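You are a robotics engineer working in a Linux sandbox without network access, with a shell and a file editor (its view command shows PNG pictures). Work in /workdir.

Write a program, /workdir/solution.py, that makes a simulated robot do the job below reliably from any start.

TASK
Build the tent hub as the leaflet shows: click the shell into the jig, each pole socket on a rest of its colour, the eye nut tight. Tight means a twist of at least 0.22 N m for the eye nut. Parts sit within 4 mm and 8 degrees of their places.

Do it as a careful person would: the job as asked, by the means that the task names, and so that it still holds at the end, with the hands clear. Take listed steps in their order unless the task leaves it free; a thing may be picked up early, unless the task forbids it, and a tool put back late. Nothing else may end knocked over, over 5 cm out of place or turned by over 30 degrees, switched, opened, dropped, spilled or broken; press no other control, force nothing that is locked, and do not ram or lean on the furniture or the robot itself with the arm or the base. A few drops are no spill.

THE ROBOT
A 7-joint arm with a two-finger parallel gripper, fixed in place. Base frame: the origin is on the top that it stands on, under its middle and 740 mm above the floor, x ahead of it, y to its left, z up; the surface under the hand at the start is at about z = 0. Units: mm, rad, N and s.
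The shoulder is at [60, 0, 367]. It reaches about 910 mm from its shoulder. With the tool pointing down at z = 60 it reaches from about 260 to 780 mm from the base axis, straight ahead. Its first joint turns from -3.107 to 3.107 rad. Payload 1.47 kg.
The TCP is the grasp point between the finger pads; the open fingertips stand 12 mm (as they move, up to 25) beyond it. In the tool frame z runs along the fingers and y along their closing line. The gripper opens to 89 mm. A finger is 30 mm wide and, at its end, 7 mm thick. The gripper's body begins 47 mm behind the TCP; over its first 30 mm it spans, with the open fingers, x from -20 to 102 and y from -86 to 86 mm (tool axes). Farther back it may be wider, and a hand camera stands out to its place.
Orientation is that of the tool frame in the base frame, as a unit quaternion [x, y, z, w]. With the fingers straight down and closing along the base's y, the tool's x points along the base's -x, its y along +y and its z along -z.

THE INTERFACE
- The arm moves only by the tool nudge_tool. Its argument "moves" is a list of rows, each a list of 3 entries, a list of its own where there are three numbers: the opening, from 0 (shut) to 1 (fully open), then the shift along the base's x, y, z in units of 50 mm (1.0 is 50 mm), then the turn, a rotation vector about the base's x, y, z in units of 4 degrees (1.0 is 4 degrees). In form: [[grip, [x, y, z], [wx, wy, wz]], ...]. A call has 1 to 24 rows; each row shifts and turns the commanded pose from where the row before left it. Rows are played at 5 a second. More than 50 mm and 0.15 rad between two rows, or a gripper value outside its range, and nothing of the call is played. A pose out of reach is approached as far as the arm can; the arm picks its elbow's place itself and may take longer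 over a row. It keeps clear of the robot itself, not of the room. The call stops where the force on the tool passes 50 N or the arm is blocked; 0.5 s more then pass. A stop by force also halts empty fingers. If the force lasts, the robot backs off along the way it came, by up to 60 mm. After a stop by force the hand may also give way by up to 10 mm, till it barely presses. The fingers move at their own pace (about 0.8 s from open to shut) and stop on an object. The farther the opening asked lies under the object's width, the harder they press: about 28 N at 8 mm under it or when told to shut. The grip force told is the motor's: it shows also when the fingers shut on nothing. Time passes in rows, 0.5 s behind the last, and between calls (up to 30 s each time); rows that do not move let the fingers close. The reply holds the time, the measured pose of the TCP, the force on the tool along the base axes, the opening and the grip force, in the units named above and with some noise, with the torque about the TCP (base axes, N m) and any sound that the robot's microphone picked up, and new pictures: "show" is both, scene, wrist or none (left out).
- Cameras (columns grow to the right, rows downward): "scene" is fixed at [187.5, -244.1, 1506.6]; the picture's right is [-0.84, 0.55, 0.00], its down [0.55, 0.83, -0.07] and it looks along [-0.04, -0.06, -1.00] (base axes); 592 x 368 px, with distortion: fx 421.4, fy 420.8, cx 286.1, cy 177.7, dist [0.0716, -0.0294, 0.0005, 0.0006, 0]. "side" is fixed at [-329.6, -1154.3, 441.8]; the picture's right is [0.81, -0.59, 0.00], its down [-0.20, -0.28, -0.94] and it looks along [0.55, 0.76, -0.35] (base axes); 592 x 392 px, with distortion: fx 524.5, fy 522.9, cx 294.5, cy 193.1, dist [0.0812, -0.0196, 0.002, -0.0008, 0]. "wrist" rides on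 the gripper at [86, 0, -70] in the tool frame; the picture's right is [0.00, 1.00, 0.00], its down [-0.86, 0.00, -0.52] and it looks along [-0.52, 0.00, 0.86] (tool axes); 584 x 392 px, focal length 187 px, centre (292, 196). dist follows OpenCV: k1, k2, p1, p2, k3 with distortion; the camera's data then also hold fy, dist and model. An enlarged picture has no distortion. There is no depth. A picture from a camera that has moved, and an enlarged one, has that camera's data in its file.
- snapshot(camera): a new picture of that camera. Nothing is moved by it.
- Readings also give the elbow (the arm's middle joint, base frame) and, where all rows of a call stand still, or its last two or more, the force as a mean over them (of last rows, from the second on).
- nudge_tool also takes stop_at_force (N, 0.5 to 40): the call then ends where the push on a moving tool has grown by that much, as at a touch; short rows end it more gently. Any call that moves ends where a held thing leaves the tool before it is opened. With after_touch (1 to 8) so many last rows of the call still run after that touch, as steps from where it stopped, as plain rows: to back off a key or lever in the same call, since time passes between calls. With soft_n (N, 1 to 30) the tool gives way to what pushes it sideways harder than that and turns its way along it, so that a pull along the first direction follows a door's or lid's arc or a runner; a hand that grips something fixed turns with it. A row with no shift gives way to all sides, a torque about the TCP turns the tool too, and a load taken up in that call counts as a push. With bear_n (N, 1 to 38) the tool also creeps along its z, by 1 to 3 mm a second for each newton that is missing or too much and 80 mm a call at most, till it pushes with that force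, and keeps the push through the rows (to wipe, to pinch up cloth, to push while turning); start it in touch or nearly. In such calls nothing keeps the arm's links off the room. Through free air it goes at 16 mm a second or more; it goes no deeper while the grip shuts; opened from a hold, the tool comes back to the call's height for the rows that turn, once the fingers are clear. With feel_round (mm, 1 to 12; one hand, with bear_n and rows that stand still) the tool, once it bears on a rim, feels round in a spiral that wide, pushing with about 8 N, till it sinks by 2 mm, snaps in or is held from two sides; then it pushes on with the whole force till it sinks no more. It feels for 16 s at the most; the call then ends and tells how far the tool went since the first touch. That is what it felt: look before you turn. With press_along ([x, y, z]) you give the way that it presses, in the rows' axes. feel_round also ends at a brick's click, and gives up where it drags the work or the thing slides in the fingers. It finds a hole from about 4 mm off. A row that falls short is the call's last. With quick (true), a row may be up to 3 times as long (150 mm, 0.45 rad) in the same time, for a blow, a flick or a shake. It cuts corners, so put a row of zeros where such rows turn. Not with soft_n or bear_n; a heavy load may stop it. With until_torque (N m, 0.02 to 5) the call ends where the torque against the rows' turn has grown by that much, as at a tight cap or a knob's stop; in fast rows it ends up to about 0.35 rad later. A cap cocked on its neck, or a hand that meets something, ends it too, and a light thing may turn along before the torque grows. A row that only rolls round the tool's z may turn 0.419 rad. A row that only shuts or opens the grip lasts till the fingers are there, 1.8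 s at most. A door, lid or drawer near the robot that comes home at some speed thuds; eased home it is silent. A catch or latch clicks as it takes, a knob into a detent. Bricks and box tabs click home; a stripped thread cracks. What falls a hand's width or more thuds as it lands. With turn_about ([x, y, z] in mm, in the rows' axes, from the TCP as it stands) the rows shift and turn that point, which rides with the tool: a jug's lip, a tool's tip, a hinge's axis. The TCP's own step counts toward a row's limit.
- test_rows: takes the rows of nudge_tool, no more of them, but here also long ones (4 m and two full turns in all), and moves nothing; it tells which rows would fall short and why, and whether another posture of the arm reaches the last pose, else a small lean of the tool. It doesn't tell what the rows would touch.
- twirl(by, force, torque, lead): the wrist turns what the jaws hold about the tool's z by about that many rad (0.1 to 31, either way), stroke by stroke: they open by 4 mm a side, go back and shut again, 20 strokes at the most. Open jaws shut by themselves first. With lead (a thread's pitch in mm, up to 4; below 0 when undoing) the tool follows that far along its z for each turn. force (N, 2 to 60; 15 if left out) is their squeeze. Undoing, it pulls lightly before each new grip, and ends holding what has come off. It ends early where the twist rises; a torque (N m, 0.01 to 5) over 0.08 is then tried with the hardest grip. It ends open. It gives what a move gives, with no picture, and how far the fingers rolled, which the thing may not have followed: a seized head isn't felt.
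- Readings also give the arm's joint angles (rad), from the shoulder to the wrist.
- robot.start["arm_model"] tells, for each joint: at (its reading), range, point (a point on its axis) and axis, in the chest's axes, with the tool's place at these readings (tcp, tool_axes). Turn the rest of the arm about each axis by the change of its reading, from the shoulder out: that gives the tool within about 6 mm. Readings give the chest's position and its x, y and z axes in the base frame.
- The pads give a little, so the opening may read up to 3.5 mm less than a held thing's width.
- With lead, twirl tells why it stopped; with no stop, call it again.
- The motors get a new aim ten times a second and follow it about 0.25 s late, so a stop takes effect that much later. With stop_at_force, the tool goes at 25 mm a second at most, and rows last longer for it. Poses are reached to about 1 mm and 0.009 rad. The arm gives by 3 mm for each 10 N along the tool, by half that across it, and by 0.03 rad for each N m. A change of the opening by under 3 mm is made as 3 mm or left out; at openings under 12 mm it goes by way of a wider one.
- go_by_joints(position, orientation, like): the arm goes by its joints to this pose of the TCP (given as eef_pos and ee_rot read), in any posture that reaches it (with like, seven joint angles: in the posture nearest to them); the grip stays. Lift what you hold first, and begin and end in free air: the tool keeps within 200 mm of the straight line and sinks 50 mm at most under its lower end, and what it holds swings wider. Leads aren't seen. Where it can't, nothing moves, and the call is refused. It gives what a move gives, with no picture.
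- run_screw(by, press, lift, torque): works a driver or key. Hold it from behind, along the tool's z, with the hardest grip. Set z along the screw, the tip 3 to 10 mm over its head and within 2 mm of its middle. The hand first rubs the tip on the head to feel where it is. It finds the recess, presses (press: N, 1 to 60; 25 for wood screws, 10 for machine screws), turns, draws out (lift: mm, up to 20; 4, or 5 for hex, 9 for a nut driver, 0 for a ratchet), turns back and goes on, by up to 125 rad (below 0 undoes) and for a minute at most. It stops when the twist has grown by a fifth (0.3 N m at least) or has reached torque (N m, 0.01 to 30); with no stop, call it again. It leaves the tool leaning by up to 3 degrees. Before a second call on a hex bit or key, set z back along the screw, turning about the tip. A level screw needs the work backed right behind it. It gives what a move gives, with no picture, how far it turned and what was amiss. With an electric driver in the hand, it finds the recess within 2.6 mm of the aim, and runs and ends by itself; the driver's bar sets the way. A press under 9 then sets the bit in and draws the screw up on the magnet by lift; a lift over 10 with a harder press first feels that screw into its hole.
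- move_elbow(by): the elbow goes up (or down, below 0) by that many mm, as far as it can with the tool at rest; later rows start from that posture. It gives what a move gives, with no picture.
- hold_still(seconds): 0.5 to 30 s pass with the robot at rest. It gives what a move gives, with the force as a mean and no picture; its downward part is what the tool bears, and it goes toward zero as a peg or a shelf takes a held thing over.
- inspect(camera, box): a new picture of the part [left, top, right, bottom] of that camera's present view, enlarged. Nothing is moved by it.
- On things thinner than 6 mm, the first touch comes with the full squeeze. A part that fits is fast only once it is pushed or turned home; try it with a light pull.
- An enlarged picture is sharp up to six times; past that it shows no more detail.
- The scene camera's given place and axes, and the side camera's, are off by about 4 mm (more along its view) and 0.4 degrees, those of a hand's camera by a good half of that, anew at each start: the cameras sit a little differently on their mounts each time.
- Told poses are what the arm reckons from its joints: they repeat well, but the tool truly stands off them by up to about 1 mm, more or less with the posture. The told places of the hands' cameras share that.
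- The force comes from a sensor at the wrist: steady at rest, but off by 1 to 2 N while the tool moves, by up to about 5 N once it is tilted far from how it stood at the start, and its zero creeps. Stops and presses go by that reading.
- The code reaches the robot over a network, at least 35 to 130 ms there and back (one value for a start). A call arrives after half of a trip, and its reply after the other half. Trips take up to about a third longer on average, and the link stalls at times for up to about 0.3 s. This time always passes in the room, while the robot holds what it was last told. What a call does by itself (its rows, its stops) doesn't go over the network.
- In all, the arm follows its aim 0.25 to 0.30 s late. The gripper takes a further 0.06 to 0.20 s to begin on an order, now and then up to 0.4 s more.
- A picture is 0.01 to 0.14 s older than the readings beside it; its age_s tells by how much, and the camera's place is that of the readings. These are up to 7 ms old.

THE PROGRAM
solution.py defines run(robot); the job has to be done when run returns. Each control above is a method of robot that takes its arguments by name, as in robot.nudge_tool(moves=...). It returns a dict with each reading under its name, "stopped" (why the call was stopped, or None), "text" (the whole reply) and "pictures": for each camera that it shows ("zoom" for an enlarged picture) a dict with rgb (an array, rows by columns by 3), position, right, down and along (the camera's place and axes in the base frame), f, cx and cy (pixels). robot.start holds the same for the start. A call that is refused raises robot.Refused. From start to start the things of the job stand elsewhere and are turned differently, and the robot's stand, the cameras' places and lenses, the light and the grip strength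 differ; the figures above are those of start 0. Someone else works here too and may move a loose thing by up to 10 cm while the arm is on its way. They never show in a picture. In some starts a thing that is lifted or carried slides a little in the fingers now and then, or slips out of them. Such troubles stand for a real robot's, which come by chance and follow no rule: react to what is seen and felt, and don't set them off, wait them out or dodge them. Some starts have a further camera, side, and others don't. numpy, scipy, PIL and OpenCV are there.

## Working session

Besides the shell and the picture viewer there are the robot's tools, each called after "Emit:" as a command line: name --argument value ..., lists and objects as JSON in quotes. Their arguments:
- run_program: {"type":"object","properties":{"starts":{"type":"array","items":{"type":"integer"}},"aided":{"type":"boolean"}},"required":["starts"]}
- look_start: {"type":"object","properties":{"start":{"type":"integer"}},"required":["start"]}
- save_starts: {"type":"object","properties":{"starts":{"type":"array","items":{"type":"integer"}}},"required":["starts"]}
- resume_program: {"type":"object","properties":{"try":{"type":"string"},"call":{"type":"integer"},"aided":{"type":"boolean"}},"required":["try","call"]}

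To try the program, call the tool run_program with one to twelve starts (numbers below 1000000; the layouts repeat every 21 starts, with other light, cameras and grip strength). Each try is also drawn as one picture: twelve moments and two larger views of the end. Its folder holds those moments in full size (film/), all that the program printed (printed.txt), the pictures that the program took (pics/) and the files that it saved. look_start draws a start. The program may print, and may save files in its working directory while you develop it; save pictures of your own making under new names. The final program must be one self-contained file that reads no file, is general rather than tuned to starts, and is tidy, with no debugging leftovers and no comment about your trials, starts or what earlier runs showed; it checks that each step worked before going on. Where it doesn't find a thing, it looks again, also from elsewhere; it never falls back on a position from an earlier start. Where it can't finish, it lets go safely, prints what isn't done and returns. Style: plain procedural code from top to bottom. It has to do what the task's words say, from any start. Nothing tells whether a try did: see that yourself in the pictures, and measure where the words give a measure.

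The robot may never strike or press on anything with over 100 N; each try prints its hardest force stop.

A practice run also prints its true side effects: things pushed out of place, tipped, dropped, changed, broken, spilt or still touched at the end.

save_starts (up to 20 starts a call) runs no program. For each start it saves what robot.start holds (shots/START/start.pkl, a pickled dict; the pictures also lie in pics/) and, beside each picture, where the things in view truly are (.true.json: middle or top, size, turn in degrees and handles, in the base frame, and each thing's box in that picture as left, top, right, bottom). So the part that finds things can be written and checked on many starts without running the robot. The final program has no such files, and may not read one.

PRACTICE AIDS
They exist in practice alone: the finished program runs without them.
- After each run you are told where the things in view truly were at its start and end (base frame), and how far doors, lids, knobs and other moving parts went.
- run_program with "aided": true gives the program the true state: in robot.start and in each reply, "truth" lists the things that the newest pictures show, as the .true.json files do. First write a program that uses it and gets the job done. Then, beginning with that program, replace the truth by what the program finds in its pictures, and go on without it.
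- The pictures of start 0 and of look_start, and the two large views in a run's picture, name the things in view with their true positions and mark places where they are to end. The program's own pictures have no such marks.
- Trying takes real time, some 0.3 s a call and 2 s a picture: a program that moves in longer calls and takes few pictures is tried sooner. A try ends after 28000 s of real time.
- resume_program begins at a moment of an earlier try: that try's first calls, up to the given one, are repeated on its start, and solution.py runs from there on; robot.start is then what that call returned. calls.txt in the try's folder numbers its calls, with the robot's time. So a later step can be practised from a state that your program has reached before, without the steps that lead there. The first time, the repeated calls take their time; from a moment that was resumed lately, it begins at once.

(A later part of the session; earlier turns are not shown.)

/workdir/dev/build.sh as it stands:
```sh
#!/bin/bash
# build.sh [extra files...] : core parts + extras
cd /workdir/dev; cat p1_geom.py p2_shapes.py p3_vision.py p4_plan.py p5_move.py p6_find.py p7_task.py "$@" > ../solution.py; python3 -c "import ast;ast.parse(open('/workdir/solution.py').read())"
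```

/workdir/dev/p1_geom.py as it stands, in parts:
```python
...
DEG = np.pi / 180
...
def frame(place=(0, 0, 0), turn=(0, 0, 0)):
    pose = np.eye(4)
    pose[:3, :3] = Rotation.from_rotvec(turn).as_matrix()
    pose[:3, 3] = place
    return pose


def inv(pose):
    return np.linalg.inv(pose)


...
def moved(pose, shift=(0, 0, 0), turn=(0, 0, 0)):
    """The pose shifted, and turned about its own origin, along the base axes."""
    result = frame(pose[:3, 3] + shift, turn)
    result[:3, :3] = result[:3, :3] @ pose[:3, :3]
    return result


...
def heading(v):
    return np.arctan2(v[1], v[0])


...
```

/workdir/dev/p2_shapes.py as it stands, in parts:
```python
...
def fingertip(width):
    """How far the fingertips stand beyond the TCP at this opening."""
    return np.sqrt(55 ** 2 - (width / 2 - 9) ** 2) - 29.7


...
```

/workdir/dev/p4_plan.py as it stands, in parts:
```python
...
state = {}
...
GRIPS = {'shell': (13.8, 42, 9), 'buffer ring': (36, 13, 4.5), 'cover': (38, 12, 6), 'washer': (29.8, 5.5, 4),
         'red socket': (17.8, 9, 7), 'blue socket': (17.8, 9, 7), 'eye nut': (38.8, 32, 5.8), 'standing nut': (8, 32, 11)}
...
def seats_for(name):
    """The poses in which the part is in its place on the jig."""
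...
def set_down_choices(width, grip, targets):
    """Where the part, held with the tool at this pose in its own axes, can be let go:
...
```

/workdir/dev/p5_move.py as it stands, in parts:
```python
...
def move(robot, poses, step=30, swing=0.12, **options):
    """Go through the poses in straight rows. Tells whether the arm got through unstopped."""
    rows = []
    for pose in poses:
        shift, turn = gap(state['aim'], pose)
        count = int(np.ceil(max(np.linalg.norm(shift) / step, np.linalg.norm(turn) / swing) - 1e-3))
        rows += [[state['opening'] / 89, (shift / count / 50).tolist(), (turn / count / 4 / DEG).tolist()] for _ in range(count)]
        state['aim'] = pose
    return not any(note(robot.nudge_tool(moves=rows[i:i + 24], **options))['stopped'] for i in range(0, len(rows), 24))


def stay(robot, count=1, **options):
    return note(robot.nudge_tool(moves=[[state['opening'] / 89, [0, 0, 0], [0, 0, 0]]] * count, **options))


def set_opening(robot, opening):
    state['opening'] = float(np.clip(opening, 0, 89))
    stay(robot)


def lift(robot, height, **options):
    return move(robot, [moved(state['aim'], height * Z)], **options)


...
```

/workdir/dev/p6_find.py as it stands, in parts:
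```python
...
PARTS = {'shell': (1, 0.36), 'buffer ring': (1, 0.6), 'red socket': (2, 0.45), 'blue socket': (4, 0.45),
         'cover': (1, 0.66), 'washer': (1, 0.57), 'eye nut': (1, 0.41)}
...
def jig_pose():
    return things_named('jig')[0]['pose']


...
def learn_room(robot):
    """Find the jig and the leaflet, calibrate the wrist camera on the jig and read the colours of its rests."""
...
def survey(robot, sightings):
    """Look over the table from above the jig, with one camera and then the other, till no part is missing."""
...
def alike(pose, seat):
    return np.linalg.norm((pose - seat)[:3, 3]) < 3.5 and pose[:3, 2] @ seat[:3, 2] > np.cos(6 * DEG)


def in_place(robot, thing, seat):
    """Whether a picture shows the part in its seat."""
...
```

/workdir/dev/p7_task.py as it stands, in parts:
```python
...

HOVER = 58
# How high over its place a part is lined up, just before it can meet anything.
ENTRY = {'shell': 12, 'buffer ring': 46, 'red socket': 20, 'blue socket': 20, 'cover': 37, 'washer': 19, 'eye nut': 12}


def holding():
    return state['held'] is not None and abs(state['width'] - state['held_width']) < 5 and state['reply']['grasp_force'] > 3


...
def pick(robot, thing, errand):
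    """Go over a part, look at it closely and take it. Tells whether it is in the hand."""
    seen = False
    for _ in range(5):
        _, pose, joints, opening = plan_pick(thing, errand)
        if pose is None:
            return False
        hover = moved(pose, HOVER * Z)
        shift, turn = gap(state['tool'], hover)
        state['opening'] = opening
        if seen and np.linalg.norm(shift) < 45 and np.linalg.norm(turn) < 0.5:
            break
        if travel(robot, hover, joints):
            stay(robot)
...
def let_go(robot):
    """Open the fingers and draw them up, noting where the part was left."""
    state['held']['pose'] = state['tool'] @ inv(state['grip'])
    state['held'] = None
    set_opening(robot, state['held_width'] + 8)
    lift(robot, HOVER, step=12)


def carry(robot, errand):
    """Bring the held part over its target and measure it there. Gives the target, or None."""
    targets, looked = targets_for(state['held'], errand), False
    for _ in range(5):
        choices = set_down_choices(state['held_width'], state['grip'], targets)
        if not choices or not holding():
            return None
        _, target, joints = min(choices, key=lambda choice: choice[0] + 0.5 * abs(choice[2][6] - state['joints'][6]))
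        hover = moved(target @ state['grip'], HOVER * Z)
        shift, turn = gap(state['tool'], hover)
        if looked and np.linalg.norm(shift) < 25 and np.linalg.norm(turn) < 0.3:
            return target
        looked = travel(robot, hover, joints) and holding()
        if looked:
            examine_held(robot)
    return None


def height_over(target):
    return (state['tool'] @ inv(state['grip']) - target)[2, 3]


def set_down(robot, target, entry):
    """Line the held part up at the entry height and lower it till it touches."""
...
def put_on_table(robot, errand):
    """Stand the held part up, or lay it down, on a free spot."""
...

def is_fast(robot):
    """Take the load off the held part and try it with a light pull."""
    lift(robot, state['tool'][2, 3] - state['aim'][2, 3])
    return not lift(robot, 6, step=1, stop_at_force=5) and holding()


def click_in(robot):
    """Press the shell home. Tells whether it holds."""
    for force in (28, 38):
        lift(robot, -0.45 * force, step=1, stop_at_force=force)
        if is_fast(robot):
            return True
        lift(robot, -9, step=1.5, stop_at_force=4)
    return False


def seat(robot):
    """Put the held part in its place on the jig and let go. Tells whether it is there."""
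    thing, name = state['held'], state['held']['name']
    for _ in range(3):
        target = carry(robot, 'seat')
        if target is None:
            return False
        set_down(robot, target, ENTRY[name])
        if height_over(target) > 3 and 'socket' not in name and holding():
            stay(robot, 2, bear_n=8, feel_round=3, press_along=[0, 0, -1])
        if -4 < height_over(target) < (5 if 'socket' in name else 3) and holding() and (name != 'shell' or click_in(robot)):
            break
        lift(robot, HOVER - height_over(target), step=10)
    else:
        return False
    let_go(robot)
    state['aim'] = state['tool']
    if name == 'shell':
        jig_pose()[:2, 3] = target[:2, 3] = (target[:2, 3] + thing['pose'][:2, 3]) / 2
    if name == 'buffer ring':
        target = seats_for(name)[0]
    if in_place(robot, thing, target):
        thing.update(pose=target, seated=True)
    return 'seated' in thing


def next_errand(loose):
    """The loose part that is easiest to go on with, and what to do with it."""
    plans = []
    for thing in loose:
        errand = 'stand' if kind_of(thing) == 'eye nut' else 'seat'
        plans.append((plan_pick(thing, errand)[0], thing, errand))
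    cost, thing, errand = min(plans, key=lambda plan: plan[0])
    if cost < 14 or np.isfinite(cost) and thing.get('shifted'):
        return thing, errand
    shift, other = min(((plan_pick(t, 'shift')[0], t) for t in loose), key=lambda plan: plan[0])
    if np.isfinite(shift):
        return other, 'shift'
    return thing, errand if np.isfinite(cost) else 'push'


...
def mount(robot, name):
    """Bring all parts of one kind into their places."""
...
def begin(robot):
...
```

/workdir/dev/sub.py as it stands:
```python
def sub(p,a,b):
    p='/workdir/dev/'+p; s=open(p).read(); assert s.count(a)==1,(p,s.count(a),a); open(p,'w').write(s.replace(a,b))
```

Emit:
resume_program --try "019_start1" --call 283

```text
start 1: the program ran to its end; ended at 686 s after 78 calls; force stops 0; side effects: none; picture: runs/022_start1/film.png
truly, at the start (base frame, mm): buffer ring middle [621.0, -496.0, 9.0], turned -28.0 degrees; blue pole socket middle [130.0, 288.0, 9.0], turned 5.0 degrees; blue pole socket middle [316.0, -130.0, 9.0], turned 90.0 degrees; blue pole socket middle [288.0, 154.0, 17.0], turned -135.0 degrees; blue pole socket middle [267.0, -65.0, 9.0], turned 170.0 degrees; red pole socket middle [238.0, 160.0, 17.0], turned 45.0 degrees; red pole socket middle [468.0, 85.0, 9.0], turned 23.0 degrees; hub cover middle [697.0, -178.0, 9.0], turned -77.0 degrees; thick washer middle [836.0, -228.0, 4.0], turned -169.0 degrees; hub shell middle [376.0, -263.0, 33.0], turned -16.0 degrees; eye nut middle [672.0, -342.0, 9.0], turned -102.0 degrees; socket rest middle [283.0, 120.0, 9.0], turned -45.0 degrees; leaflet middle [699.0, 105.0, 133.0], turned -44.0 degrees
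truly, at the end (base frame, mm): blue pole socket middle [537.0, -126.0, 26.0], turned -45.0 degrees; blue pole socket middle [439.0, -29.0, 26.0], turned 135.0 degrees; blue pole socket middle [555.0, -59.0, 26.0], turned 15.0 degrees; blue pole socket middle [507.0, -10.0, 26.0], turned 75.0 degrees; red pole socket middle [423.0, -96.0, 26.0], turned -165.0 degrees; red pole socket middle [471.0, -144.0, 26.0], turned -105.0 degrees; hub cover middle [488.0, -78.0, 45.0], turned -77.0 degrees; thick washer middle [488.0, -78.0, 58.0], turned -169.0 degrees; hub shell middle [488.0, -78.0, 38.0], turned 15.0 degrees; eye nut middle [488.0, -78.0, 88.0], turned 118.0 degrees; leaflet middle [699.0, 105.0, 133.0], turned -44.0 degrees; socket rest middle [283.0, 120.0, 9.0], turned -45.0 degrees
```

```bash
cd /workdir; cut -c1-170 runs/022*/trace.txt | grep -v "nudge 8 " | sed 's/mean force.*//' 
```

```text
284 nudge 1  t512 [488.3 -77.9 115.4] F [0.1, -0.2, 0.2] T 0.0 w 7.9 28.3   
285 nudge 1  t513 [488.3 -77.9 115.4] F [-0.9, 0.0, 2.5] T 0.01 w 7.9 27.9   
286 nudge 24  t518 [488.2 -77.5 114.9] F [-0.4, 1.0, -0.1] T 0.01 w 7.9 27.9   
287 nudge 6  t520 [488.2 -77.5 114.7] F [0.2, 0.7, 0.1] T 0.01 w 7.9 27.6   
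LEFT 7.361136001907433 [488.26 -78.93  68.56] 1.145 aim-tool [ 0.37 -0.49 -1.01]
288 nudge 1  t522 [488.6 -77.1 114.7] F [0.2, 0.0, -0.2] T 0.0 w 52.1 0.1   
OPEN aim-tool [-0.03 -0.89 -1.01]
289 nudge 1  t522 [488.3 -77.6 115.5] F [-0.1, 0.3, -0.4] T 0.0 w 52.1 0.0   
291 nudge 1  t526 [488.4 -77.1 116.1] F [-1.4, 0.5, 0.9] T 0.02 w 7.9 27.7   
292 nudge 23  t532 [488.  -78.3 115.3] F [-1.4, -2.1, 0.2] T 0.03 w 7.9 27.5   
LEFT 7.970909807335481 [488.1  -78.8   68.56] 1.189 aim-tool [ 0.36  0.47 -1.22]
293 nudge 1  t533 [488.4 -77.6 115.1] F [0.1, 0.1, -0.2] T 0.0 w 52.1 0.1   
OPEN aim-tool [-0.04 -0.23 -1.02]
294 nudge 1  t534 [488.5 -77.6 115.1] F [0.2, 0.2, -0.3] T 0.0 w 52.1 0.0   
296 nudge 1  t538 [488.3 -77.4 115.8] F [0.5, -0.2, 0.2] T -0.02 w 7.9 28.0   
297 nudge 23  t543 [488.  -78.3 115. ] F [-1.3, -2.0, 0.2] T 0.03 w 7.9 28.5   
LEFT 7.674048625757727 [488.05 -78.95  68.56] 1.18 aim-tool [ 0.2   0.6  -1.55]
298 nudge 1  t544 [488.3 -77.5 115.1] F [0.1, 0.0, -0.1] T 0.0 w 52.1 0.0   
OPEN aim-tool [-0.1  -0.2  -1.65]
299 nudge 1  t545 [488.3 -77.5 115.1] F [0.0, -0.1, -0.2] T 0.0 w 52.1 0.1   
301 nudge 1  t550 [488.3 -77.8 115.5] F [0.2, 0.3, -0.1] T 0.01 w 7.9 27.6   
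302 nudge 23  t555 [488.1 -77.8 115. ] F [-0.3, 0.3, 0.0] T 0.0 w 7.9 27.7   
LEFT 7.675434084709103 [488.1  -78.9   68.56] 1.192 aim-tool [ 0.05 -0.05 -2.17]
303 nudge 1  t556 [488.2 -77.4 115. ] F [0.0, 0.1, -0.2] T 0.0 w 52.1 0.1   
OPEN aim-tool [-0.05 -0.45 -2.17]
304 nudge 1  t557 [488.4 -77.6 113. ] F [0.1, 0.2, 0.0] T 0.0 w 52.1 0.0   
306 nudge 1  t561 [488.2 -77.9 113.6] F [0.8, 0.3, -0.1] T 0.01 w 7.9 28.1   
307 nudge 23 {'until_torque': 0.1} t566 [488.1 -77.4 112.9] F [-0.2, 0.5, -0.3] T 0.03 w 7.9 27.6   
LEFT 5.566530065811669 [488.05 -78.75  68.56] 1.178 aim-tool [ 0.1 -0.4 -0.7]
308 nudge 1  t567 [488.2 -77.5 112.9] F [0.0, 0.3, -0.3] T 0.0 w 51.5 0.1   
OPEN aim-tool [ 0.  -0.3 -0.7]
309 nudge 1  t568 [487.9 -77.8 112.8] F [0.1, 0.2, -0.6] T 0.0 w 51.5 0.1   
311 nudge 1  t572 [488.1 -78.2 112.9] F [-0.1, 0.2, -0.2] T 0.0 w 7.9 27.8   
312 nudge 23 {'until_torque': 0.1} t577 [488.  -77.4 112.4] F [0.8, 2.8, -0.1] T 0.04 w 7.9 27.8   
LEFT 5.074041269068424 [487.95 -78.9   68.56] 1.185 aim-tool [ 0.15 -0.25 -0.83]
313 nudge 1  t579 [488.6 -78.5 112.4] F [0.0, 0.2, -0.2] T 0.01 w 52.1 0.1   
OPEN aim-tool [-0.45  0.85 -0.83]
314 nudge 1  t580 [487.6 -77.2 111.2] F [0.1, 0.1, -0.2] T 0.0 w 52.1 0.1   
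316 nudge 1  t583 [487.9 -77.3 111.9] F [2.1, -0.2, -0.3] T 0.0 w 7.9 28.2   
317 nudge 23 {'until_torque': 0.1} t591 [488.2 -77.9 111.5] F [3.3, -0.8, -0.1] T 0.04 w 7.9 27.9   
LEFT 4.17404388258138 [487.95 -78.7   68.56] 1.182 aim-tool [-0.15  0.1  -0.55]
318 nudge 1  t592 [487.7 -77.5 111.5] F [0.1, 0.2, -0.3] T 0.0 w 52.1 0.1   
OPEN aim-tool [ 0.35 -0.3  -0.55]
319 nudge 1  t593 [487.6 -77.2 111.5] F [-0.4, 0.6, -0.3] T 0.0 w 52.1 0.1   
321 nudge 1  t597 [488.2 -77.3 111.1] F [2.1, -0.1, -0.3] T 0.0 w 7.9 28.1   
322 nudge 23 {'until_torque': 0.1} t603 [487.9 -78.3 110.8] F [3.6, -2.4, -0.1] T 0.03 w 7.9 27.7   
LEFT 3.474043398488469 [487.95 -78.9   68.56] 1.183 aim-tool [ 0.15  0.7  -0.47]
323 nudge 1  t605 [487.7 -78.3 110.6] F [0.2, 0.2, -0.2] T -0.01 w 52.1 0.0   
OPEN aim-tool [ 0.35  0.7  -0.27]
324 nudge 1  t606 [488.3 -77.2 110.4] F [0.1, 0.1, -0.2] T 0.0 w 52.1 0.0   
326 nudge 1  t610 [488.3 -76.8 111.2] F [1.6, 0.0, -0.1] T -0.03 w 7.9 27.9   
327 nudge 23 {'until_torque': 0.1} t617 [488.  -78.8 110.8] F [1.9, -2.0, -0.3] T 0.04 w 7.9 27.8   
LEFT 3.4711689183648744 [488.05 -78.9   68.56] 1.196 aim-tool [ 0.05  1.   -1.1 ]
328 nudge 1  t618 [487.7 -76.6 111.4] F [-0.1, 0.2, -0.1] T 0.0 w 51.5 0.0   
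OPEN aim-tool [ 0.35 -1.2  -1.7 ]
329 nudge 1  t619 [488.6 -78.  109.3] F [0.1, 0.3, 0.1] T 0.0 w 51.5 0.0   
331 nudge 1  t623 [488.3 -77.9 109.2] F [-0.3, -0.1, -0.1] T 0.01 w 7.9 28.3   
332 nudge 23 {'until_torque': 0.1} t631 [488.3 -77.6 108.6] F [0.2, 0.3, 0.0] T 0.03 w 7.9 27.5   
LEFT 1.2723796010820223 [488.2  -78.85  68.56] 1.192 aim-tool [-0.15 -0.2   0.48]
333 nudge 1  t633 [488.8 -77.8 109.6] F [-0.1, 0.3, 0.0] T 0.0 w 51.5 0.0   
OPEN aim-tool [-0.65  0.   -0.52]
334 nudge 1  t633 [487.2 -78.4 108.4] F [0.0, 0.0, -0.1] T 0.0 w 51.5 0.1   
336 nudge 1  t637 [488.1 -78.3 109. ] F [0.5, 0.1, 0.0] T 0.01 w 7.9 28.3   
337 nudge 23 {'until_torque': 0.1} t644 [488.2 -77.3 108.5] F [0.8, 2.7, 0.1] T 0.03 w 7.9 28.2   
LEFT 1.1728364739541988 [488.05 -78.9   68.56] 1.185 aim-tool [ 0.1  -0.45 -0.05]
338 nudge 1  t646 [488.4 -78.5 108.7] F [0.0, 0.1, 0.1] T 0.0 w 52.5 0.1   
OPEN aim-tool [-0.1   0.75 -0.25]
339 nudge 1  t647 [487.7 -77.7 108.7] F [0.1, 0.0, 0.0] T 0.01 w 52.5 0.1   
341 nudge 1  t650 [488.2 -77.  108.5] F [1.6, 0.1, -0.1] T 0.0 w 7.9 28.1   
CHECKPOINT slow call 341
342 nudge 18 {'until_torque': 0.08} t655 [488.5 -77.1 108.4] F [2.8, -0.8, 0.0] T 0.04 w 7.9 27.4   
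343 nudge 18 {'until_torque': 0.08} t660 [488.7 -77.4 108.3] F [2.4, -0.3, 0.1] T 0.03 w 7.9 28.0   
344 nudge 18 {'until_torque': 0.08} t664 [488.7 -77.8 108. ] F [3.7, -0.6, -0.1] T 0.04 w 7.9 27.8   
345 nudge 18 {'until_torque': 0.08} t669 [488.6 -78.1 107.9] F [3.5, -0.7, 0.0] T 0.07 w 7.9 27.9   
346 nudge 18 {'until_torque': 0.08} t672 [488.6 -78.2 107.9] F [0.5, 0.4, 0.1] T -0.1 w 7.9 27.7  stopped in row 7: the torque grew by the amount asked; the c 
CHECKPOINT snug call 346
347 nudge 1  t673 [488.6 -78.2 107.9] F [0.3, 0.0, 0.1] T 0.14 w 7.9 28.4   
J7 0.428 -2.424713564680074
348 nudge 1  t674 [488.5 -78.2 107.9] F [-0.1, 0.1, 0.1] T 0.14 w 7.9 27.8   
J7 0.447 -2.444413162278078
349 nudge 1  t674 [488.5 -78.2 107.9] F [-0.2, 0.1, 0.3] T 0.16 w 7.9 28.2   
J7 0.464 -2.4641055499145175
350 nudge 1  t675 [488.5 -78.2 107.9] F [-0.2, 0.1, 0.3] T 0.19 w 7.9 27.8   
J7 0.482 -2.4846689275338636
351 nudge 1  t676 [488.5 -78.2 107.9] F [0.0, -0.2, 0.2] T 0.19 w 7.9 28.1   
J7 0.497 -2.5025658102629302
352 nudge 1  t677 [488.5 -78.2 107.9] F [0.0, -0.3, 0.1] T 0.2 w 7.9 28.1   
J7 0.513 -2.520461976488552
353 nudge 1  t678 [488.5 -78.2 107.9] F [-0.1, -0.2, 0.2] T 0.21 w 7.9 27.8   
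J7 0.532 -2.540124711057883
354 nudge 1  t679 [488.5 -78.2 107.9] F [-0.1, -0.1, 0.2] T 0.24 w 7.9 27.7   
J7 0.55 -2.562470015956416
355 nudge 1  t680 [488.5 -78.2 107.9] F [-0.2, -0.1, 0.2] T 0.24 w 7.9 27.3   
J7 0.569 -2.5830515886168492
356 nudge 1  t681 [488.5 -78.2 107.9] F [-0.1, 0.0, 0.1] T 0.29 w 7.9 28.0   
J7 0.585 -2.6001533950773648
357 nudge 1  t682 [488.5 -78.2 107.9] F [-0.3, 0.0, 0.1] T 0.28 w 7.9 27.6   
J7 0.602 -2.619750492470434
358 nudge 1  t682 [488.5 -78.3 107.9] F [-0.1, -0.3, -0.2] T 0.33 w 7.9 27.7   
J7 0.618 -2.636881777834279
359 nudge 1  t683 [488.5 -78.3 107.9] F [-0.1, -0.2, 0.0] T 0.36 w 7.9 27.5   
J7 0.639 -2.660213075393299
360 nudge 1  t685 [488.5 -78.3 107.9] F [0.0, 0.3, -0.2] T -0.01 w 51.5 0.0   
361 nudge 3  t686 [488.5 -78.8 188.6] F [-0.1, 0.4, -0.1] T -0.01 w 51.5 0.0   
```

```bash
cd /workdir/dev; cat > /workdir/solution.py <<'EOF'
import numpy as np
def run(robot):
    z=robot.start['eef_pos'][2]
    for d,roll in ((0.027,0),(0.027,2),(0.07,0),(0.07,2),(0.13,2),(0.13,0),(0.3,2)):
        n=max(1,int(round(10/24/d/2))*2)
        for i in range(n):
            r=robot.nudge_tool(moves=[[1,[0,0,d/50],[0,0,roll*(-1)**(j//12)]] for j in range(24)])
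        print(d,roll,'asked %.1f got %.1f'%(n*24*d,r['eef_pos'][2]-z)); z=r['eef_pos'][2]
EOF
```

```text
(no output)
```

Emit:
run_program --starts '[1]'

```text
start 1: the program ran to its end; ended at 169 s after 54 calls; force stops 0; side effects: none; picture: runs/023_start1/film.png
truly, at the start (base frame, mm): buffer ring middle [621.0, -496.0, 9.0], turned -28.0 degrees; blue pole socket middle [130.0, 288.0, 9.0], turned 5.0 degrees; blue pole socket middle [316.0, -130.0, 9.0], turned 90.0 degrees; blue pole socket middle [288.0, 154.0, 17.0], turned -135.0 degrees; blue pole socket middle [267.0, -65.0, 9.0], turned 170.0 degrees; red pole socket middle [238.0, 160.0, 17.0], turned 45.0 degrees; red pole socket middle [468.0, 85.0, 9.0], turned 23.0 degrees; hub cover middle [697.0, -178.0, 9.0], turned -77.0 degrees; thick washer middle [836.0, -228.0, 4.0], turned -169.0 degrees; hub shell middle [376.0, -263.0, 33.0], turned -16.0 degrees; eye nut middle [672.0, -342.0, 9.0], turned -102.0 degrees; socket rest middle [283.0, 120.0, 9.0], turned -45.0 degrees; leaflet middle [699.0, 105.0, 133.0], turned -44.0 degrees
truly, at the end (base frame, mm): buffer ring middle [621.0, -496.0, 9.0], turned -28.0 degrees; blue pole socket middle [130.0, 288.0, 9.0], turned 5.0 degrees; blue pole socket middle [316.0, -130.0, 9.0], turned 90.0 degrees; blue pole socket middle [288.0, 154.0, 17.0], turned -135.0 degrees; blue pole socket middle [267.0, -65.0, 9.0], turned 170.0 degrees; red pole socket middle [238.0, 160.0, 17.0], turned 45.0 degrees; red pole socket middle [468.0, 85.0, 9.0], turned 23.0 degrees; hub cover middle [697.0, -178.0, 9.0], turned -77.0 degrees; thick washer middle [836.0, -228.0, 4.0], turned -169.0 degrees; hub shell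 middle [376.0, -263.0, 33.0], turned -16.0 degrees; eye nut middle [672.0, -342.0, 9.0], turned -102.0 degrees; socket rest middle [283.0, 120.0, 9.0], turned -45.0 degrees; leaflet middle [699.0, 105.0, 133.0], turned -44.0 degrees
0.027 0 asked 10.4 got 0.0
0.027 2 asked 10.4 got 2.0
0.07 0 asked 10.1 got 14.7
0.07 2 asked 10.1 got -0.2
0.13 2 asked 12.5 got 0.0
0.13 0 asked 12.5 got 9.7
0.3 2 asked 14.4 got 0.1
```

```bash
cd /workdir/dev; cat > /workdir/solution.py <<'EOF'
import numpy as np
from scipy.spatial.transform import Rotation as R
def run(robot):
    r=robot.start
    def go(rows,n,label):
        nonlocal r
        a=r
        for i in range(n): r=robot.nudge_tool(moves=rows)
        print(label,'asked',np.round(n*np.sum([x[1] for x in rows],0)*50,1),np.round(n*np.sum([x[2] for x in rows],0)*4,2),'got',np.round(np.subtract(r['eef_pos'],a['eef_pos']),1),np.round(np.degrees((R.from_quat(r['ee_rot'])*R.from_quat(a['ee_rot']).inv()).as_rotvec()),2))
    for d,roll in ((0.6,2),(1.1,2),(-2.1,2),(0.3,0.1),(0.3,0.5),(0.3,1)):
        go([[1,[0,0,d/50],[0,0,roll*(-1)**(j//12)]] for j in range(24)],1,(d,roll))
    go([[1,[0.3/50,0,0],[0,0,2*(-1)**(j//12)]] for j in range(24)],1,'x.3')
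    go([[1,[0,0,0.3/50],[0,2*(-1)**(j//3),0]] for j in range(24)],1,'z.3 pitch')
    go([[1,[0,0,0],[0,0.05,2*(-1)**(j//12)]] for j in range(24)],1,'tilt+roll')
    go([[1,[0,0,0],[0,0,0.0004/0.0698]] for j in range(24)],4,'rot .0004')
    go([[1,[0,0,0],[0,0,0.0013/0.0698]] for j in range(24)],4,'rot .0013')
    go([[1,[0,0,0],[0,0,0.0063/0.0698]] for j in range(24)],4,'rot .0063')
EOF
```

```text
(no output)
```

Emit:
run_program --starts '[1]'

```text
start 1: the program ran to its end; ended at 92 s after 21 calls; force stops 0; side effects: none; picture: runs/024_start1/film.png
truly, at the start (base frame, mm): buffer ring middle [621.0, -496.0, 9.0], turned -28.0 degrees; blue pole socket middle [130.0, 288.0, 9.0], turned 5.0 degrees; blue pole socket middle [316.0, -130.0, 9.0], turned 90.0 degrees; blue pole socket middle [288.0, 154.0, 17.0], turned -135.0 degrees; blue pole socket middle [267.0, -65.0, 9.0], turned 170.0 degrees; red pole socket middle [238.0, 160.0, 17.0], turned 45.0 degrees; red pole socket middle [468.0, 85.0, 9.0], turned 23.0 degrees; hub cover middle [697.0, -178.0, 9.0], turned -77.0 degrees; thick washer middle [836.0, -228.0, 4.0], turned -169.0 degrees; hub shell middle [376.0, -263.0, 33.0], turned -16.0 degrees; eye nut middle [672.0, -342.0, 9.0], turned -102.0 degrees; socket rest middle [283.0, 120.0, 9.0], turned -45.0 degrees; leaflet middle [699.0, 105.0, 133.0], turned -44.0 degrees
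truly, at the end (base frame, mm): buffer ring middle [621.0, -496.0, 9.0], turned -28.0 degrees; blue pole socket middle [130.0, 288.0, 9.0], turned 5.0 degrees; blue pole socket middle [316.0, -130.0, 9.0], turned 90.0 degrees; blue pole socket middle [288.0, 154.0, 17.0], turned -135.0 degrees; blue pole socket middle [267.0, -65.0, 9.0], turned 170.0 degrees; red pole socket middle [238.0, 160.0, 17.0], turned 45.0 degrees; red pole socket middle [468.0, 85.0, 9.0], turned 23.0 degrees; hub cover middle [697.0, -178.0, 9.0], turned -77.0 degrees; thick washer middle [836.0, -228.0, 4.0], turned -169.0 degrees; hub shell middle [376.0, -263.0, 33.0], turned -16.0 degrees; eye nut middle [672.0, -342.0, 9.0], turned -102.0 degrees; socket rest middle [283.0, 120.0, 9.0], turned -45.0 degrees; leaflet middle [699.0, 105.0, 133.0], turned -44.0 degrees
(0.6, 2) asked [ 0.   0.  14.4] [0 0 0] got [ 0.3 -0.7  6.6] [ 0.   -0.25 80.92]
(1.1, 2) asked [ 0.   0.  26.4] [0 0 0] got [-2.1  0.9 -0.3] [-0.08  0.09  0.48]
(-2.1, 2) asked [  0.    0.  -50.4] [0 0 0] got [-0.8  0.5  0.1] [ 0.07 -0.09  0.  ]
(0.3, 0.1) asked [0.  0.  7.2] [0. 0. 0.] got [-6.8  1.2  8.6] [-0.68  0.62 -2.52]
(0.3, 0.5) asked [0.  0.  7.2] [0. 0. 0.] got [-3.5  0.1  5.2] [ -0.06   0.09 -17.38]
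(0.3, 1) asked [0.  0.  7.2] [0 0 0] got [ 0.1 -0.1  2.6] [ 0.55  0.08 23.72]
x.3 asked [7.2 0.  0. ] [0 0 0] got [0. 0. 0.] [-0.09 -0.08 -0.16]
z.3 pitch asked [0.  0.  7.2] [0 0 0] got [-0.5  0.1  6.6] [-0.08  0.09  0.32]
tilt+roll asked [0 0 0] [0.  4.8 0. ] got [0.2 0.6 0. ] [-0.08 -0.08  0.49]
rot .0004 asked [0 0 0] [0.  0.  2.2] got [-1.4 -1.7 -4.6] [-0.12  1.14  0.48]
rot .0013 asked [0 0 0] [0.   0.   7.15] got [0.  0.1 0.1] [0. 0. 0.]
rot .0063 asked [0 0 0] [ 0.    0.   34.66] got [0. 0. 0.] [0. 0. 0.]
```

```bash
cd /workdir/dev; python3 - <<'EOF'
s=open('/workdir/solution.py').read()
s=s.replace("    r=robot.start\n","    r=robot.start; print(r['joint angles']); r=robot.nudge_tool(moves=[[1,[0,0,0],[0,0,(r['joint angles'][6]-0.8)/24/0.0698]]]*24); print(r['joint angles'])\n")
s=s.replace("((0.6,2),","((0.1,2),(0.3,2),(0.6,2),").replace("as_rotvec()),2))","as_rotvec()),2),r['stopped'])")
open('/workdir/solution.py','w').write(s)
EOF
```

```text
(no output)
```

Emit:
run_program --starts '[1]'

```text
start 1: the program ran to its end; ended at 131 s after 24 calls; force stops 0; side effects: none; picture: runs/025_start1/film.png
truly, at the start (base frame, mm): buffer ring middle [621.0, -496.0, 9.0], turned -28.0 degrees; blue pole socket middle [130.0, 288.0, 9.0], turned 5.0 degrees; blue pole socket middle [316.0, -130.0, 9.0], turned 90.0 degrees; blue pole socket middle [288.0, 154.0, 17.0], turned -135.0 degrees; blue pole socket middle [267.0, -65.0, 9.0], turned 170.0 degrees; red pole socket middle [238.0, 160.0, 17.0], turned 45.0 degrees; red pole socket middle [468.0, 85.0, 9.0], turned 23.0 degrees; hub cover middle [697.0, -178.0, 9.0], turned -77.0 degrees; thick washer middle [836.0, -228.0, 4.0], turned -169.0 degrees; hub shell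 middle [376.0, -263.0, 33.0], turned -16.0 degrees; eye nut middle [672.0, -342.0, 9.0], turned -102.0 degrees; socket rest middle [283.0, 120.0, 9.0], turned -45.0 degrees; leaflet middle [699.0, 105.0, 133.0], turned -44.0 degrees
truly, at the end (base frame, mm): buffer ring middle [621.0, -496.0, 9.0], turned -28.0 degrees; blue pole socket middle [130.0, 288.0, 9.0], turned 5.0 degrees; blue pole socket middle [316.0, -130.0, 9.0], turned 90.0 degrees; blue pole socket middle [288.0, 154.0, 17.0], turned -135.0 degrees; blue pole socket middle [267.0, -65.0, 9.0], turned 170.0 degrees; red pole socket middle [238.0, 160.0, 17.0], turned 45.0 degrees; red pole socket middle [468.0, 85.0, 9.0], turned 23.0 degrees; hub cover middle [697.0, -178.0, 9.0], turned -77.0 degrees; thick washer middle [836.0, -228.0, 4.0], turned -169.0 degrees; hub shell middle [376.0, -263.0, 33.0], turned -16.0 degrees; eye nut middle [672.0, -342.0, 9.0], turned -102.0 degrees; leaflet middle [699.0, 105.0, 133.0], turned -44.0 degrees; socket rest middle [283.0, 120.0, 9.0], turned -45.0 degrees
[1.239, -0.255, -0.745, 2.234, -0.194, 1.105, -2.543]
[0.827, -0.197, -0.367, 2.238, -0.079, 1.089, 0.705]
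(0.1, 2) asked [0.  0.  2.4] [0 0 0] got [-0.5  0.1  2.3] [-0.01 -0.11 -0.23] None
(0.3, 2) asked [0.  0.  7.2] [0 0 0] got [ 0.4 -0.1  7.3] [0.01 0.11 0.11] None
(0.6, 2) asked [ 0.   0.  14.4] [0 0 0] got [ 0.5 -0.2 14.5] [-0.01 -0.11  0.  ] None
(1.1, 2) asked [ 0.   0.  26.4] [0 0 0] got [-0.3  0.3 26.2] [-0.11  0.01 -0.11] None
(-2.1, 2) asked [  0.    0.  -50.4] [0 0 0] got [  0.3  -0.2 -50.2] [ 0.16  0.44 -0.  ] None
(0.3, 0.1) asked [0.  0.  7.2] [0. 0. 0.] got [-0.5 -0.3  7.1] [0.   0.   0.46] None
(0.3, 0.5) asked [0.  0.  7.2] [0. 0. 0.] got [0.5 0.4 8. ] [ 0.1  -0.13 -0.  ] None
(0.3, 1) asked [0.  0.  7.2] [0 0 0] got [-0.3 -0.1  6.6] [-0.13 -0.1  -0.23] None
x.3 asked [7.2 0.  0. ] [0 0 0] got [ 7.4 -0.3 -0.1] [-0.    0.   -0.11] None
z.3 pitch asked [0.  0.  7.2] [0 0 0] got [0.3 0.6 8.2] [-0.13 -0.1  -0.11] None
tilt+roll asked [0 0 0] [0.  4.8 0. ] got [-0.5  0.1 -0.9] [ 3.28  2.77 -0.01] None
rot .0004 asked [0 0 0] [0.  0.  2.2] got [ 0.  -0.2 -0.2] [-0.05  0.06  2.19] None
rot .0013 asked [0 0 0] [0.   0.   7.15] got [ 0.  -0.1  0.3] [ 0.07 -0.04  6.43] None
rot .0063 asked [0 0 0] [ 0.    0.   34.66] got [ 0.3 -0.1 -0.1] [-0.05 -0.06 34.45] None
```

```bash
cd /workdir/dev
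python3 - <<'EOF'
from sub import sub
sub('p5_move.py','''        rows += [[state['opening'] / 89, (shift / count / 50).tolist(), (turn / count / 4 / DEG).tolist()] for _ in range(count)]
''','''        places = np.linspace(state['aim'][:3, 3], pose[:3, 3], count + 1).round(1)  # the arm takes steps of 0.1 mm
        rows += [[state['opening'] / 89, (way / 50).tolist(), (turn / count / 4 / DEG).tolist()] for way in np.diff(places, axis=0)]
''')
sub('p7_task.py','''        _, target, joints = min(choices, key=lambda choice: choice[0] + 0.5 * abs(choice[2][6] - state['joints'][6]))
''','''        _, target, joints = min(choices, key=lambda choice: choice[0] + weight * abs(choice[2][6] - wrist))
''')
sub('p7_task.py','''    for _ in range(5):
        choices = set_down_choices(''','''    for _ in range(5):
        wrist, weight = (-2.6, 4) if (state['held']['name'], errand) == ('eye nut', 'seat') else (state['joints'][6], 0.5)
        choices = set_down_choices(''')
a=open('p7_task.py').read()
i=a.index('def is_fast'); j=a.index('def next_errand')
a=a[:i]+'''def is_fast(robot):
    """Try the held part with a light pull."""
    rest = state['tool']
    move(robot, [moved(rest, 2.2 * Z)], 1)
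    if state['tool'][2, 3] > rest[2, 3] + 0.7 or not holding():
        return False
    return move(robot, [rest])


def click_in(robot):
    """Press the shell home. Tells whether it holds."""
    for force in (28, 38):
        lift(robot, -0.45 * force, step=1, stop_at_force=force)
        if is_fast(robot):
            return True
        lift(robot, -9, step=1.5, stop_at_force=4)
    return False


def wind(robot, axis, angle, step, lead, **options):
    """Turn the tool clockwise round an upright axis, sinking by the lead with each whole turn."""
    turns = np.linspace(0, -angle, int(np.ceil(abs(angle) / step)) + 1)[1:]
    poses = [frame(axis + lead * turn / 2 / np.pi * Z, turn * Z) @ frame(-axis) @ state['aim'] for turn in turns]
    return move(robot, poses, swing=0.14, **options)


def start_thread(robot):
    """Turn the nut, lightly pressed on the stud. Tells whether the thread has caught."""
    lift(robot, -1)
    wind(robot, (state['aim'] @ inv(state['grip']))[:3, 3], 2.2 - state['joints'][6], 0.14, PITCH, until_torque=0.15)
    return is_fast(robot)


def goes_home(robot, target):
    """Get the held part, which touches near its seat, to stay there. Tells whether that worked."""
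    name = state['held']['name']
    if name == 'eye nut':
        return 5 < height_over(target) < 11 and start_thread(robot)
    if height_over(target) > 3 and 'socket' not in name:
        stay(robot, 2, bear_n=8, feel_round=3, press_along=[0, 0, -1])
    return -4 < height_over(target) < (5 if 'socket' in name else 3) and holding() and (name != 'shell' or click_in(robot))


def tighten(robot):
    """Run the started nut down in half turns, taking a new grip for each, and twist it tight."""
    nut, hoop_height = state['held'], GRIPS['standing nut'][1] - GRIPS['standing nut'][2] + fingertip(8)
    axis = (state['tool'] @ inv(state['grip']))[:3, 3]
    for _ in range(20):
        across = heading(state['tool'][:3, 1])
        set_opening(robot, 52)
        state['aim'] = state['tool']
        move(robot, [frame(axis + hoop_height * Z, (across + np.pi / 2) * Z) @ frame(turn=np.pi * X)])
        wind(robot, axis, -np.pi, 0.14, 0)
        zero = state['reply']['torque'][2]
        set_opening(robot, 0)
        before = state['tool']
        if not holding():
            raise RuntimeError('the eye nut could not be gripped on the stud')
        if wind(robot, axis, np.pi, 0.066, PITCH, until_torque=0.1):
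            axis = (before + state['tool'])[:3, 3] / 2 * [1, 1, 0] + (axis[2] - PITCH / 2) * Z
            continue
        for _ in range(30):
            wind(robot, axis, 0.02, 0.02, 0)
            if state['reply']['torque'][2] - zero > TWIST:
                set_opening(robot, 52)
                state['held'] = None
                nut['pose'] = frame(axis + (state['tool'] - before)[2, 3] * Z, (heading(state['tool'][:3, 1]) + np.pi / 2) * Z)
                lift(robot, HOVER, step=12)
                return
    raise RuntimeError('the eye nut does not get tight')


def seat(robot):
    """Put the held part in its place on the jig and let go. Tells whether it is there."""
    thing, name = state['held'], state['held']['name']
    for _ in range(3):
        target = carry(robot, 'seat')
        if target is None:
            return False
        set_down(robot, target, ENTRY[name])
        if holding() and goes_home(robot, target):
            break
        lift(robot, HOVER - height_over(target), step=10)
    else:
        return False
    if name == 'eye nut':
        tighten(robot)
        target[:3, :3] = thing['pose'][:3, :3]
    else:
        let_go(robot)
    state['aim'] = state['tool']
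    if name == 'shell':
        jig_pose()[:2, 3] = target[:2, 3] = (target[:2, 3] + thing['pose'][:2, 3]) / 2
    if name == 'buffer ring':
        target = seats_for(name)[0]
    if in_place(robot, thing, target) or name == 'eye nut' and alike(thing['pose'], target):
        thing.update(pose=target, seated=True)
    return 'seated' in thing


'''+a[j:]
a=a.replace("HOVER = 58\n","HOVER = 58\nPITCH = 1.25\nTWIST = 0.33\n")
open('p7_task.py','w').write(a)
open('p8_run.py','w').write('''

def withdraw(robot):
    """Set down what is still held and raise the hand clear of the work."""
    if holding() and 'seated' not in state['held']:
        put_on_table(robot, 'shift')
    if holding():
        lift(robot, -state['tool'][2, 3], step=5, stop_at_force=4)
        let_go(robot)
    lift(robot, max(220 - state['tool'][2, 3], 0))


def run(robot):
    begin(robot)
    steps = list(PARTS)
    try:
        learn_room(robot)
        survey(robot, [])
        while steps:
            mount(robot, steps[0])
            steps.pop(0)
        print('The tent hub is built and the eye nut is tight.')
    except (RuntimeError, robot.Refused) as trouble:
        print(f"Stopped: {trouble}. Not done: {', '.join(steps)}.")
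    withdraw(robot)
''')
EOF
./build.sh p8_run.py hooks.py
```

```text
(no output)
```

Emit:
run_program --starts '[0,3,6,12]'

```text
start 0: the program ran to its end; ended at 1413 s after 686 calls; force stops 0; side effects: none; picture: runs/026_start0/film.png
truly, at the start (base frame, mm): buffer ring middle [105.0, -546.0, 9.0], turned 166.0 degrees; blue pole socket middle [350.0, -100.0, 9.0], turned -135.0 degrees; blue pole socket middle [231.0, -165.0, 17.0], turned 0.0 degrees; blue pole socket middle [386.0, 33.0, 9.0], turned -139.0 degrees; blue pole socket middle [259.0, 32.0, 17.0], turned 87.0 degrees; red pole socket middle [28.0, -227.0, 9.0], turned -94.0 degrees; red pole socket middle [221.0, -213.0, 9.0], turned -176.0 degrees; hub cover middle [-9.0, -582.0, 9.0], turned 92.0 degrees; thick washer middle [221.0, -549.0, 4.0], turned 94.0 degrees; hub shell middle [342.0, -694.0, 33.0], turned 28.0 degrees; eye nut middle [375.0, -520.0, 9.0], turned 168.0 degrees; leaflet middle [522.0, -396.0, 133.0], turned -90.0 degrees; socket rest middle [235.0, -65.0, 9.0], turned -90.0 degrees
truly, at the end (base frame, mm): buffer ring middle [240.0, -350.0, 26.0], turned -164.0 degrees; blue pole socket middle [301.0, -316.0, 26.0], turned 30.0 degrees; blue pole socket middle [240.0, -418.0, 26.0], turned -90.0 degrees; blue pole socket middle [239.0, -281.0, 26.0], turned 90.0 degrees; blue pole socket middle [299.0, -384.0, 26.0], turned -30.0 degrees; red pole socket middle [180.0, -385.0, 26.0], turned -150.0 degrees; red pole socket middle [180.0, -316.0, 26.0], turned 150.0 degrees; hub cover middle [240.0, -351.0, 45.0], turned 122.0 degrees; thick washer middle [240.0, -351.0, 58.0], turned 109.0 degrees; hub shell middle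 [240.0, -350.0, 38.0], turned 30.0 degrees; eye nut middle [43.0, -537.0, 26.0], turned 105.0 degrees; leaflet middle [522.0, -396.0, 133.0], turned -90.0 degrees
Stopped: the eye nut could not be fitted. Not done: eye nut.

start 3: the program ran to its end; ended at 1405 s after 816 calls; force stops 0; side effects: none; picture: runs/026_start3/film.png
truly, at the start (base frame, mm): buffer ring middle [685.0, -381.0, 9.0], turned -70.0 degrees; blue pole socket middle [74.0, 308.0, 9.0], turned -132.0 degrees; blue pole socket middle [248.0, 159.0, 17.0], turned -35.0 degrees; blue pole socket middle [276.0, 274.0, 9.0], turned 149.0 degrees; blue pole socket middle [412.0, 200.0, 9.0], turned -98.0 degrees; red pole socket middle [385.0, 341.0, 9.0], turned -112.0 degrees; red pole socket middle [242.0, -132.0, 9.0], turned 97.0 degrees; hub cover middle [739.0, -268.0, 9.0], turned 34.0 degrees; thick washer middle [489.0, -279.0, 4.0], turned 26.0 degrees; hub shell middle [558.0, -148.0, 33.0], turned 108.0 degrees; eye nut middle [344.0, -224.0, 9.0], turned 154.0 degrees
truly, at the end (base frame, mm): buffer ring middle [417.0, -7.0, 26.0], turned -54.0 degrees; blue pole socket middle [466.0, -56.0, 26.0], turned -44.0 degrees; blue pole socket middle [402.0, 55.0, 35.0], turned -23.0 degrees; blue pole socket middle [434.0, 60.0, 26.0], turned 75.0 degrees; blue pole socket middle [369.0, 41.0, 26.0], turned 135.0 degrees; red pole socket middle [351.0, -26.0, 26.0], turned -165.0 degrees; red pole socket middle [399.0, -75.0, 26.0], turned -105.0 degrees; hub cover middle [739.0, -268.0, 9.0], turned 34.0 degrees; thick washer middle [489.0, -279.0, 4.0], turned 26.0 degrees; hub shell middle [417.0, -7.0, 38.0], turned 136.0 degrees; eye nut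 middle [344.0, -224.0, 9.0], turned 154.0 degrees; leaflet middle [656.0, 199.0, 133.0], turned -49.0 degrees
Stopped: the blue socket could not be fitted. Not done: blue socket, cover, washer, eye nut.

start 6: the program ran to its end; ended at 1801 s after 1122 calls; force stops 0; side effects: none; picture: runs/026_start6/film.png
truly, at the start (base frame, mm): buffer ring middle [340.0, -245.0, 9.0], turned 107.0 degrees; blue pole socket middle [167.0, 258.0, 9.0], turned 18.0 degrees; blue pole socket middle [246.0, -198.0, 9.0], turned -160.0 degrees; blue pole socket middle [482.0, 48.0, 9.0], turned -46.0 degrees; blue pole socket middle [359.0, 173.0, 9.0], turned 145.0 degrees; red pole socket middle [238.0, 89.0, 17.0], turned 45.0 degrees; red pole socket middle [322.0, 4.0, 17.0], turned 45.0 degrees; hub cover middle [741.0, -476.0, 9.0], turned -134.0 degrees; thick washer middle [667.0, -414.0, 4.0], turned 58.0 degrees; hub shell middle [683.0, -229.0, 33.0], turned -106.0 degrees; eye nut middle [439.0, -356.0, 9.0], turned 11.0 degrees; socket rest middle [283.0, 50.0, 9.0], turned -45.0 degrees; leaflet middle [780.0, -3.0, 133.0], turned -46.0 degrees
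truly, at the end (base frame, mm): buffer ring middle [488.0, -149.0, 26.0], turned 154.0 degrees; blue pole socket middle [167.0, 258.0, 9.0], turned 18.0 degrees; blue pole socket middle [507.0, -81.0, 26.0], turned 75.0 degrees; blue pole socket middle [537.0, -197.0, 26.0], turned -45.0 degrees; blue pole socket middle [439.0, -99.0, 26.0], turned 135.0 degrees; red pole socket middle [422.0, -167.0, 26.0], turned -165.0 degrees; red pole socket middle [471.0, -215.0, 26.0], turned -105.0 degrees; hub cover middle [741.0, -476.0, 9.0], turned -134.0 degrees; thick washer middle [667.0, -414.0, 4.0], turned 58.0 degrees; hub shell middle [488.0, -148.0, 38.0], turned -105.0 degrees; eye nut middle [439.0, -356.0, 9.0], turned 11.0 degrees; leaflet middle [780.0, -3.0, 133.0], turned -46.0 degrees
Stopped: the blue socket could not be fitted. Not done: blue socket, cover, washer, eye nut.

start 12: the program ran to its end; ended at 1645 s after 1064 calls; force stops 0; side effects: none; picture: runs/026_start12/film.png
truly, at the start (base frame, mm): buffer ring middle [806.0, -368.0, 9.0], turned 27.0 degrees; blue pole socket middle [209.0, 321.0, 9.0], turned -127.0 degrees; blue pole socket middle [289.0, -258.0, 9.0], turned -5.0 degrees; blue pole socket middle [237.0, -15.0, 17.0], turned -81.0 degrees; blue pole socket middle [303.0, -110.0, 9.0], turned 92.0 degrees; red pole socket middle [413.0, 122.0, 9.0], turned 150.0 degrees; red pole socket middle [301.0, 224.0, 9.0], turned 152.0 degrees; hub cover middle [462.0, -339.0, 9.0], turned 98.0 degrees; thick washer middle [724.0, -310.0, 4.0], turned 60.0 degrees; hub shell middle [640.0, -267.0, 33.0], turned 43.0 degrees; eye nut middle [510.0, -449.0, 9.0], turned -143.0 degrees
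truly, at the end (base frame, mm): buffer ring middle [453.0, -113.0, 26.0], turned 41.0 degrees; blue pole socket middle [209.0, 321.0, 9.0], turned -127.0 degrees; blue pole socket middle [519.0, -95.0, 26.0], turned 15.0 degrees; blue pole socket middle [502.0, -161.0, 26.0], turned -45.0 degrees; blue pole socket middle [404.0, -64.0, 26.0], turned 135.0 degrees; red pole socket middle [435.0, -180.0, 26.0], turned -105.0 degrees; red pole socket middle [386.0, -131.0, 26.0], turned -165.0 degrees; hub cover middle [462.0, -339.0, 9.0], turned 98.0 degrees; thick washer middle [724.0, -310.0, 4.0], turned 60.0 degrees; hub shell middle [453.0, -113.0, 38.0], turned 75.0 degrees; eye nut middle [510.0, -449.0, 9.0], turned -143.0 degrees; leaflet middle [702.0, 67.0, 133.0], turned -38.0 degrees
Stopped: the blue socket could not be fitted. Not done: blue socket, cover, washer, eye nut.
```

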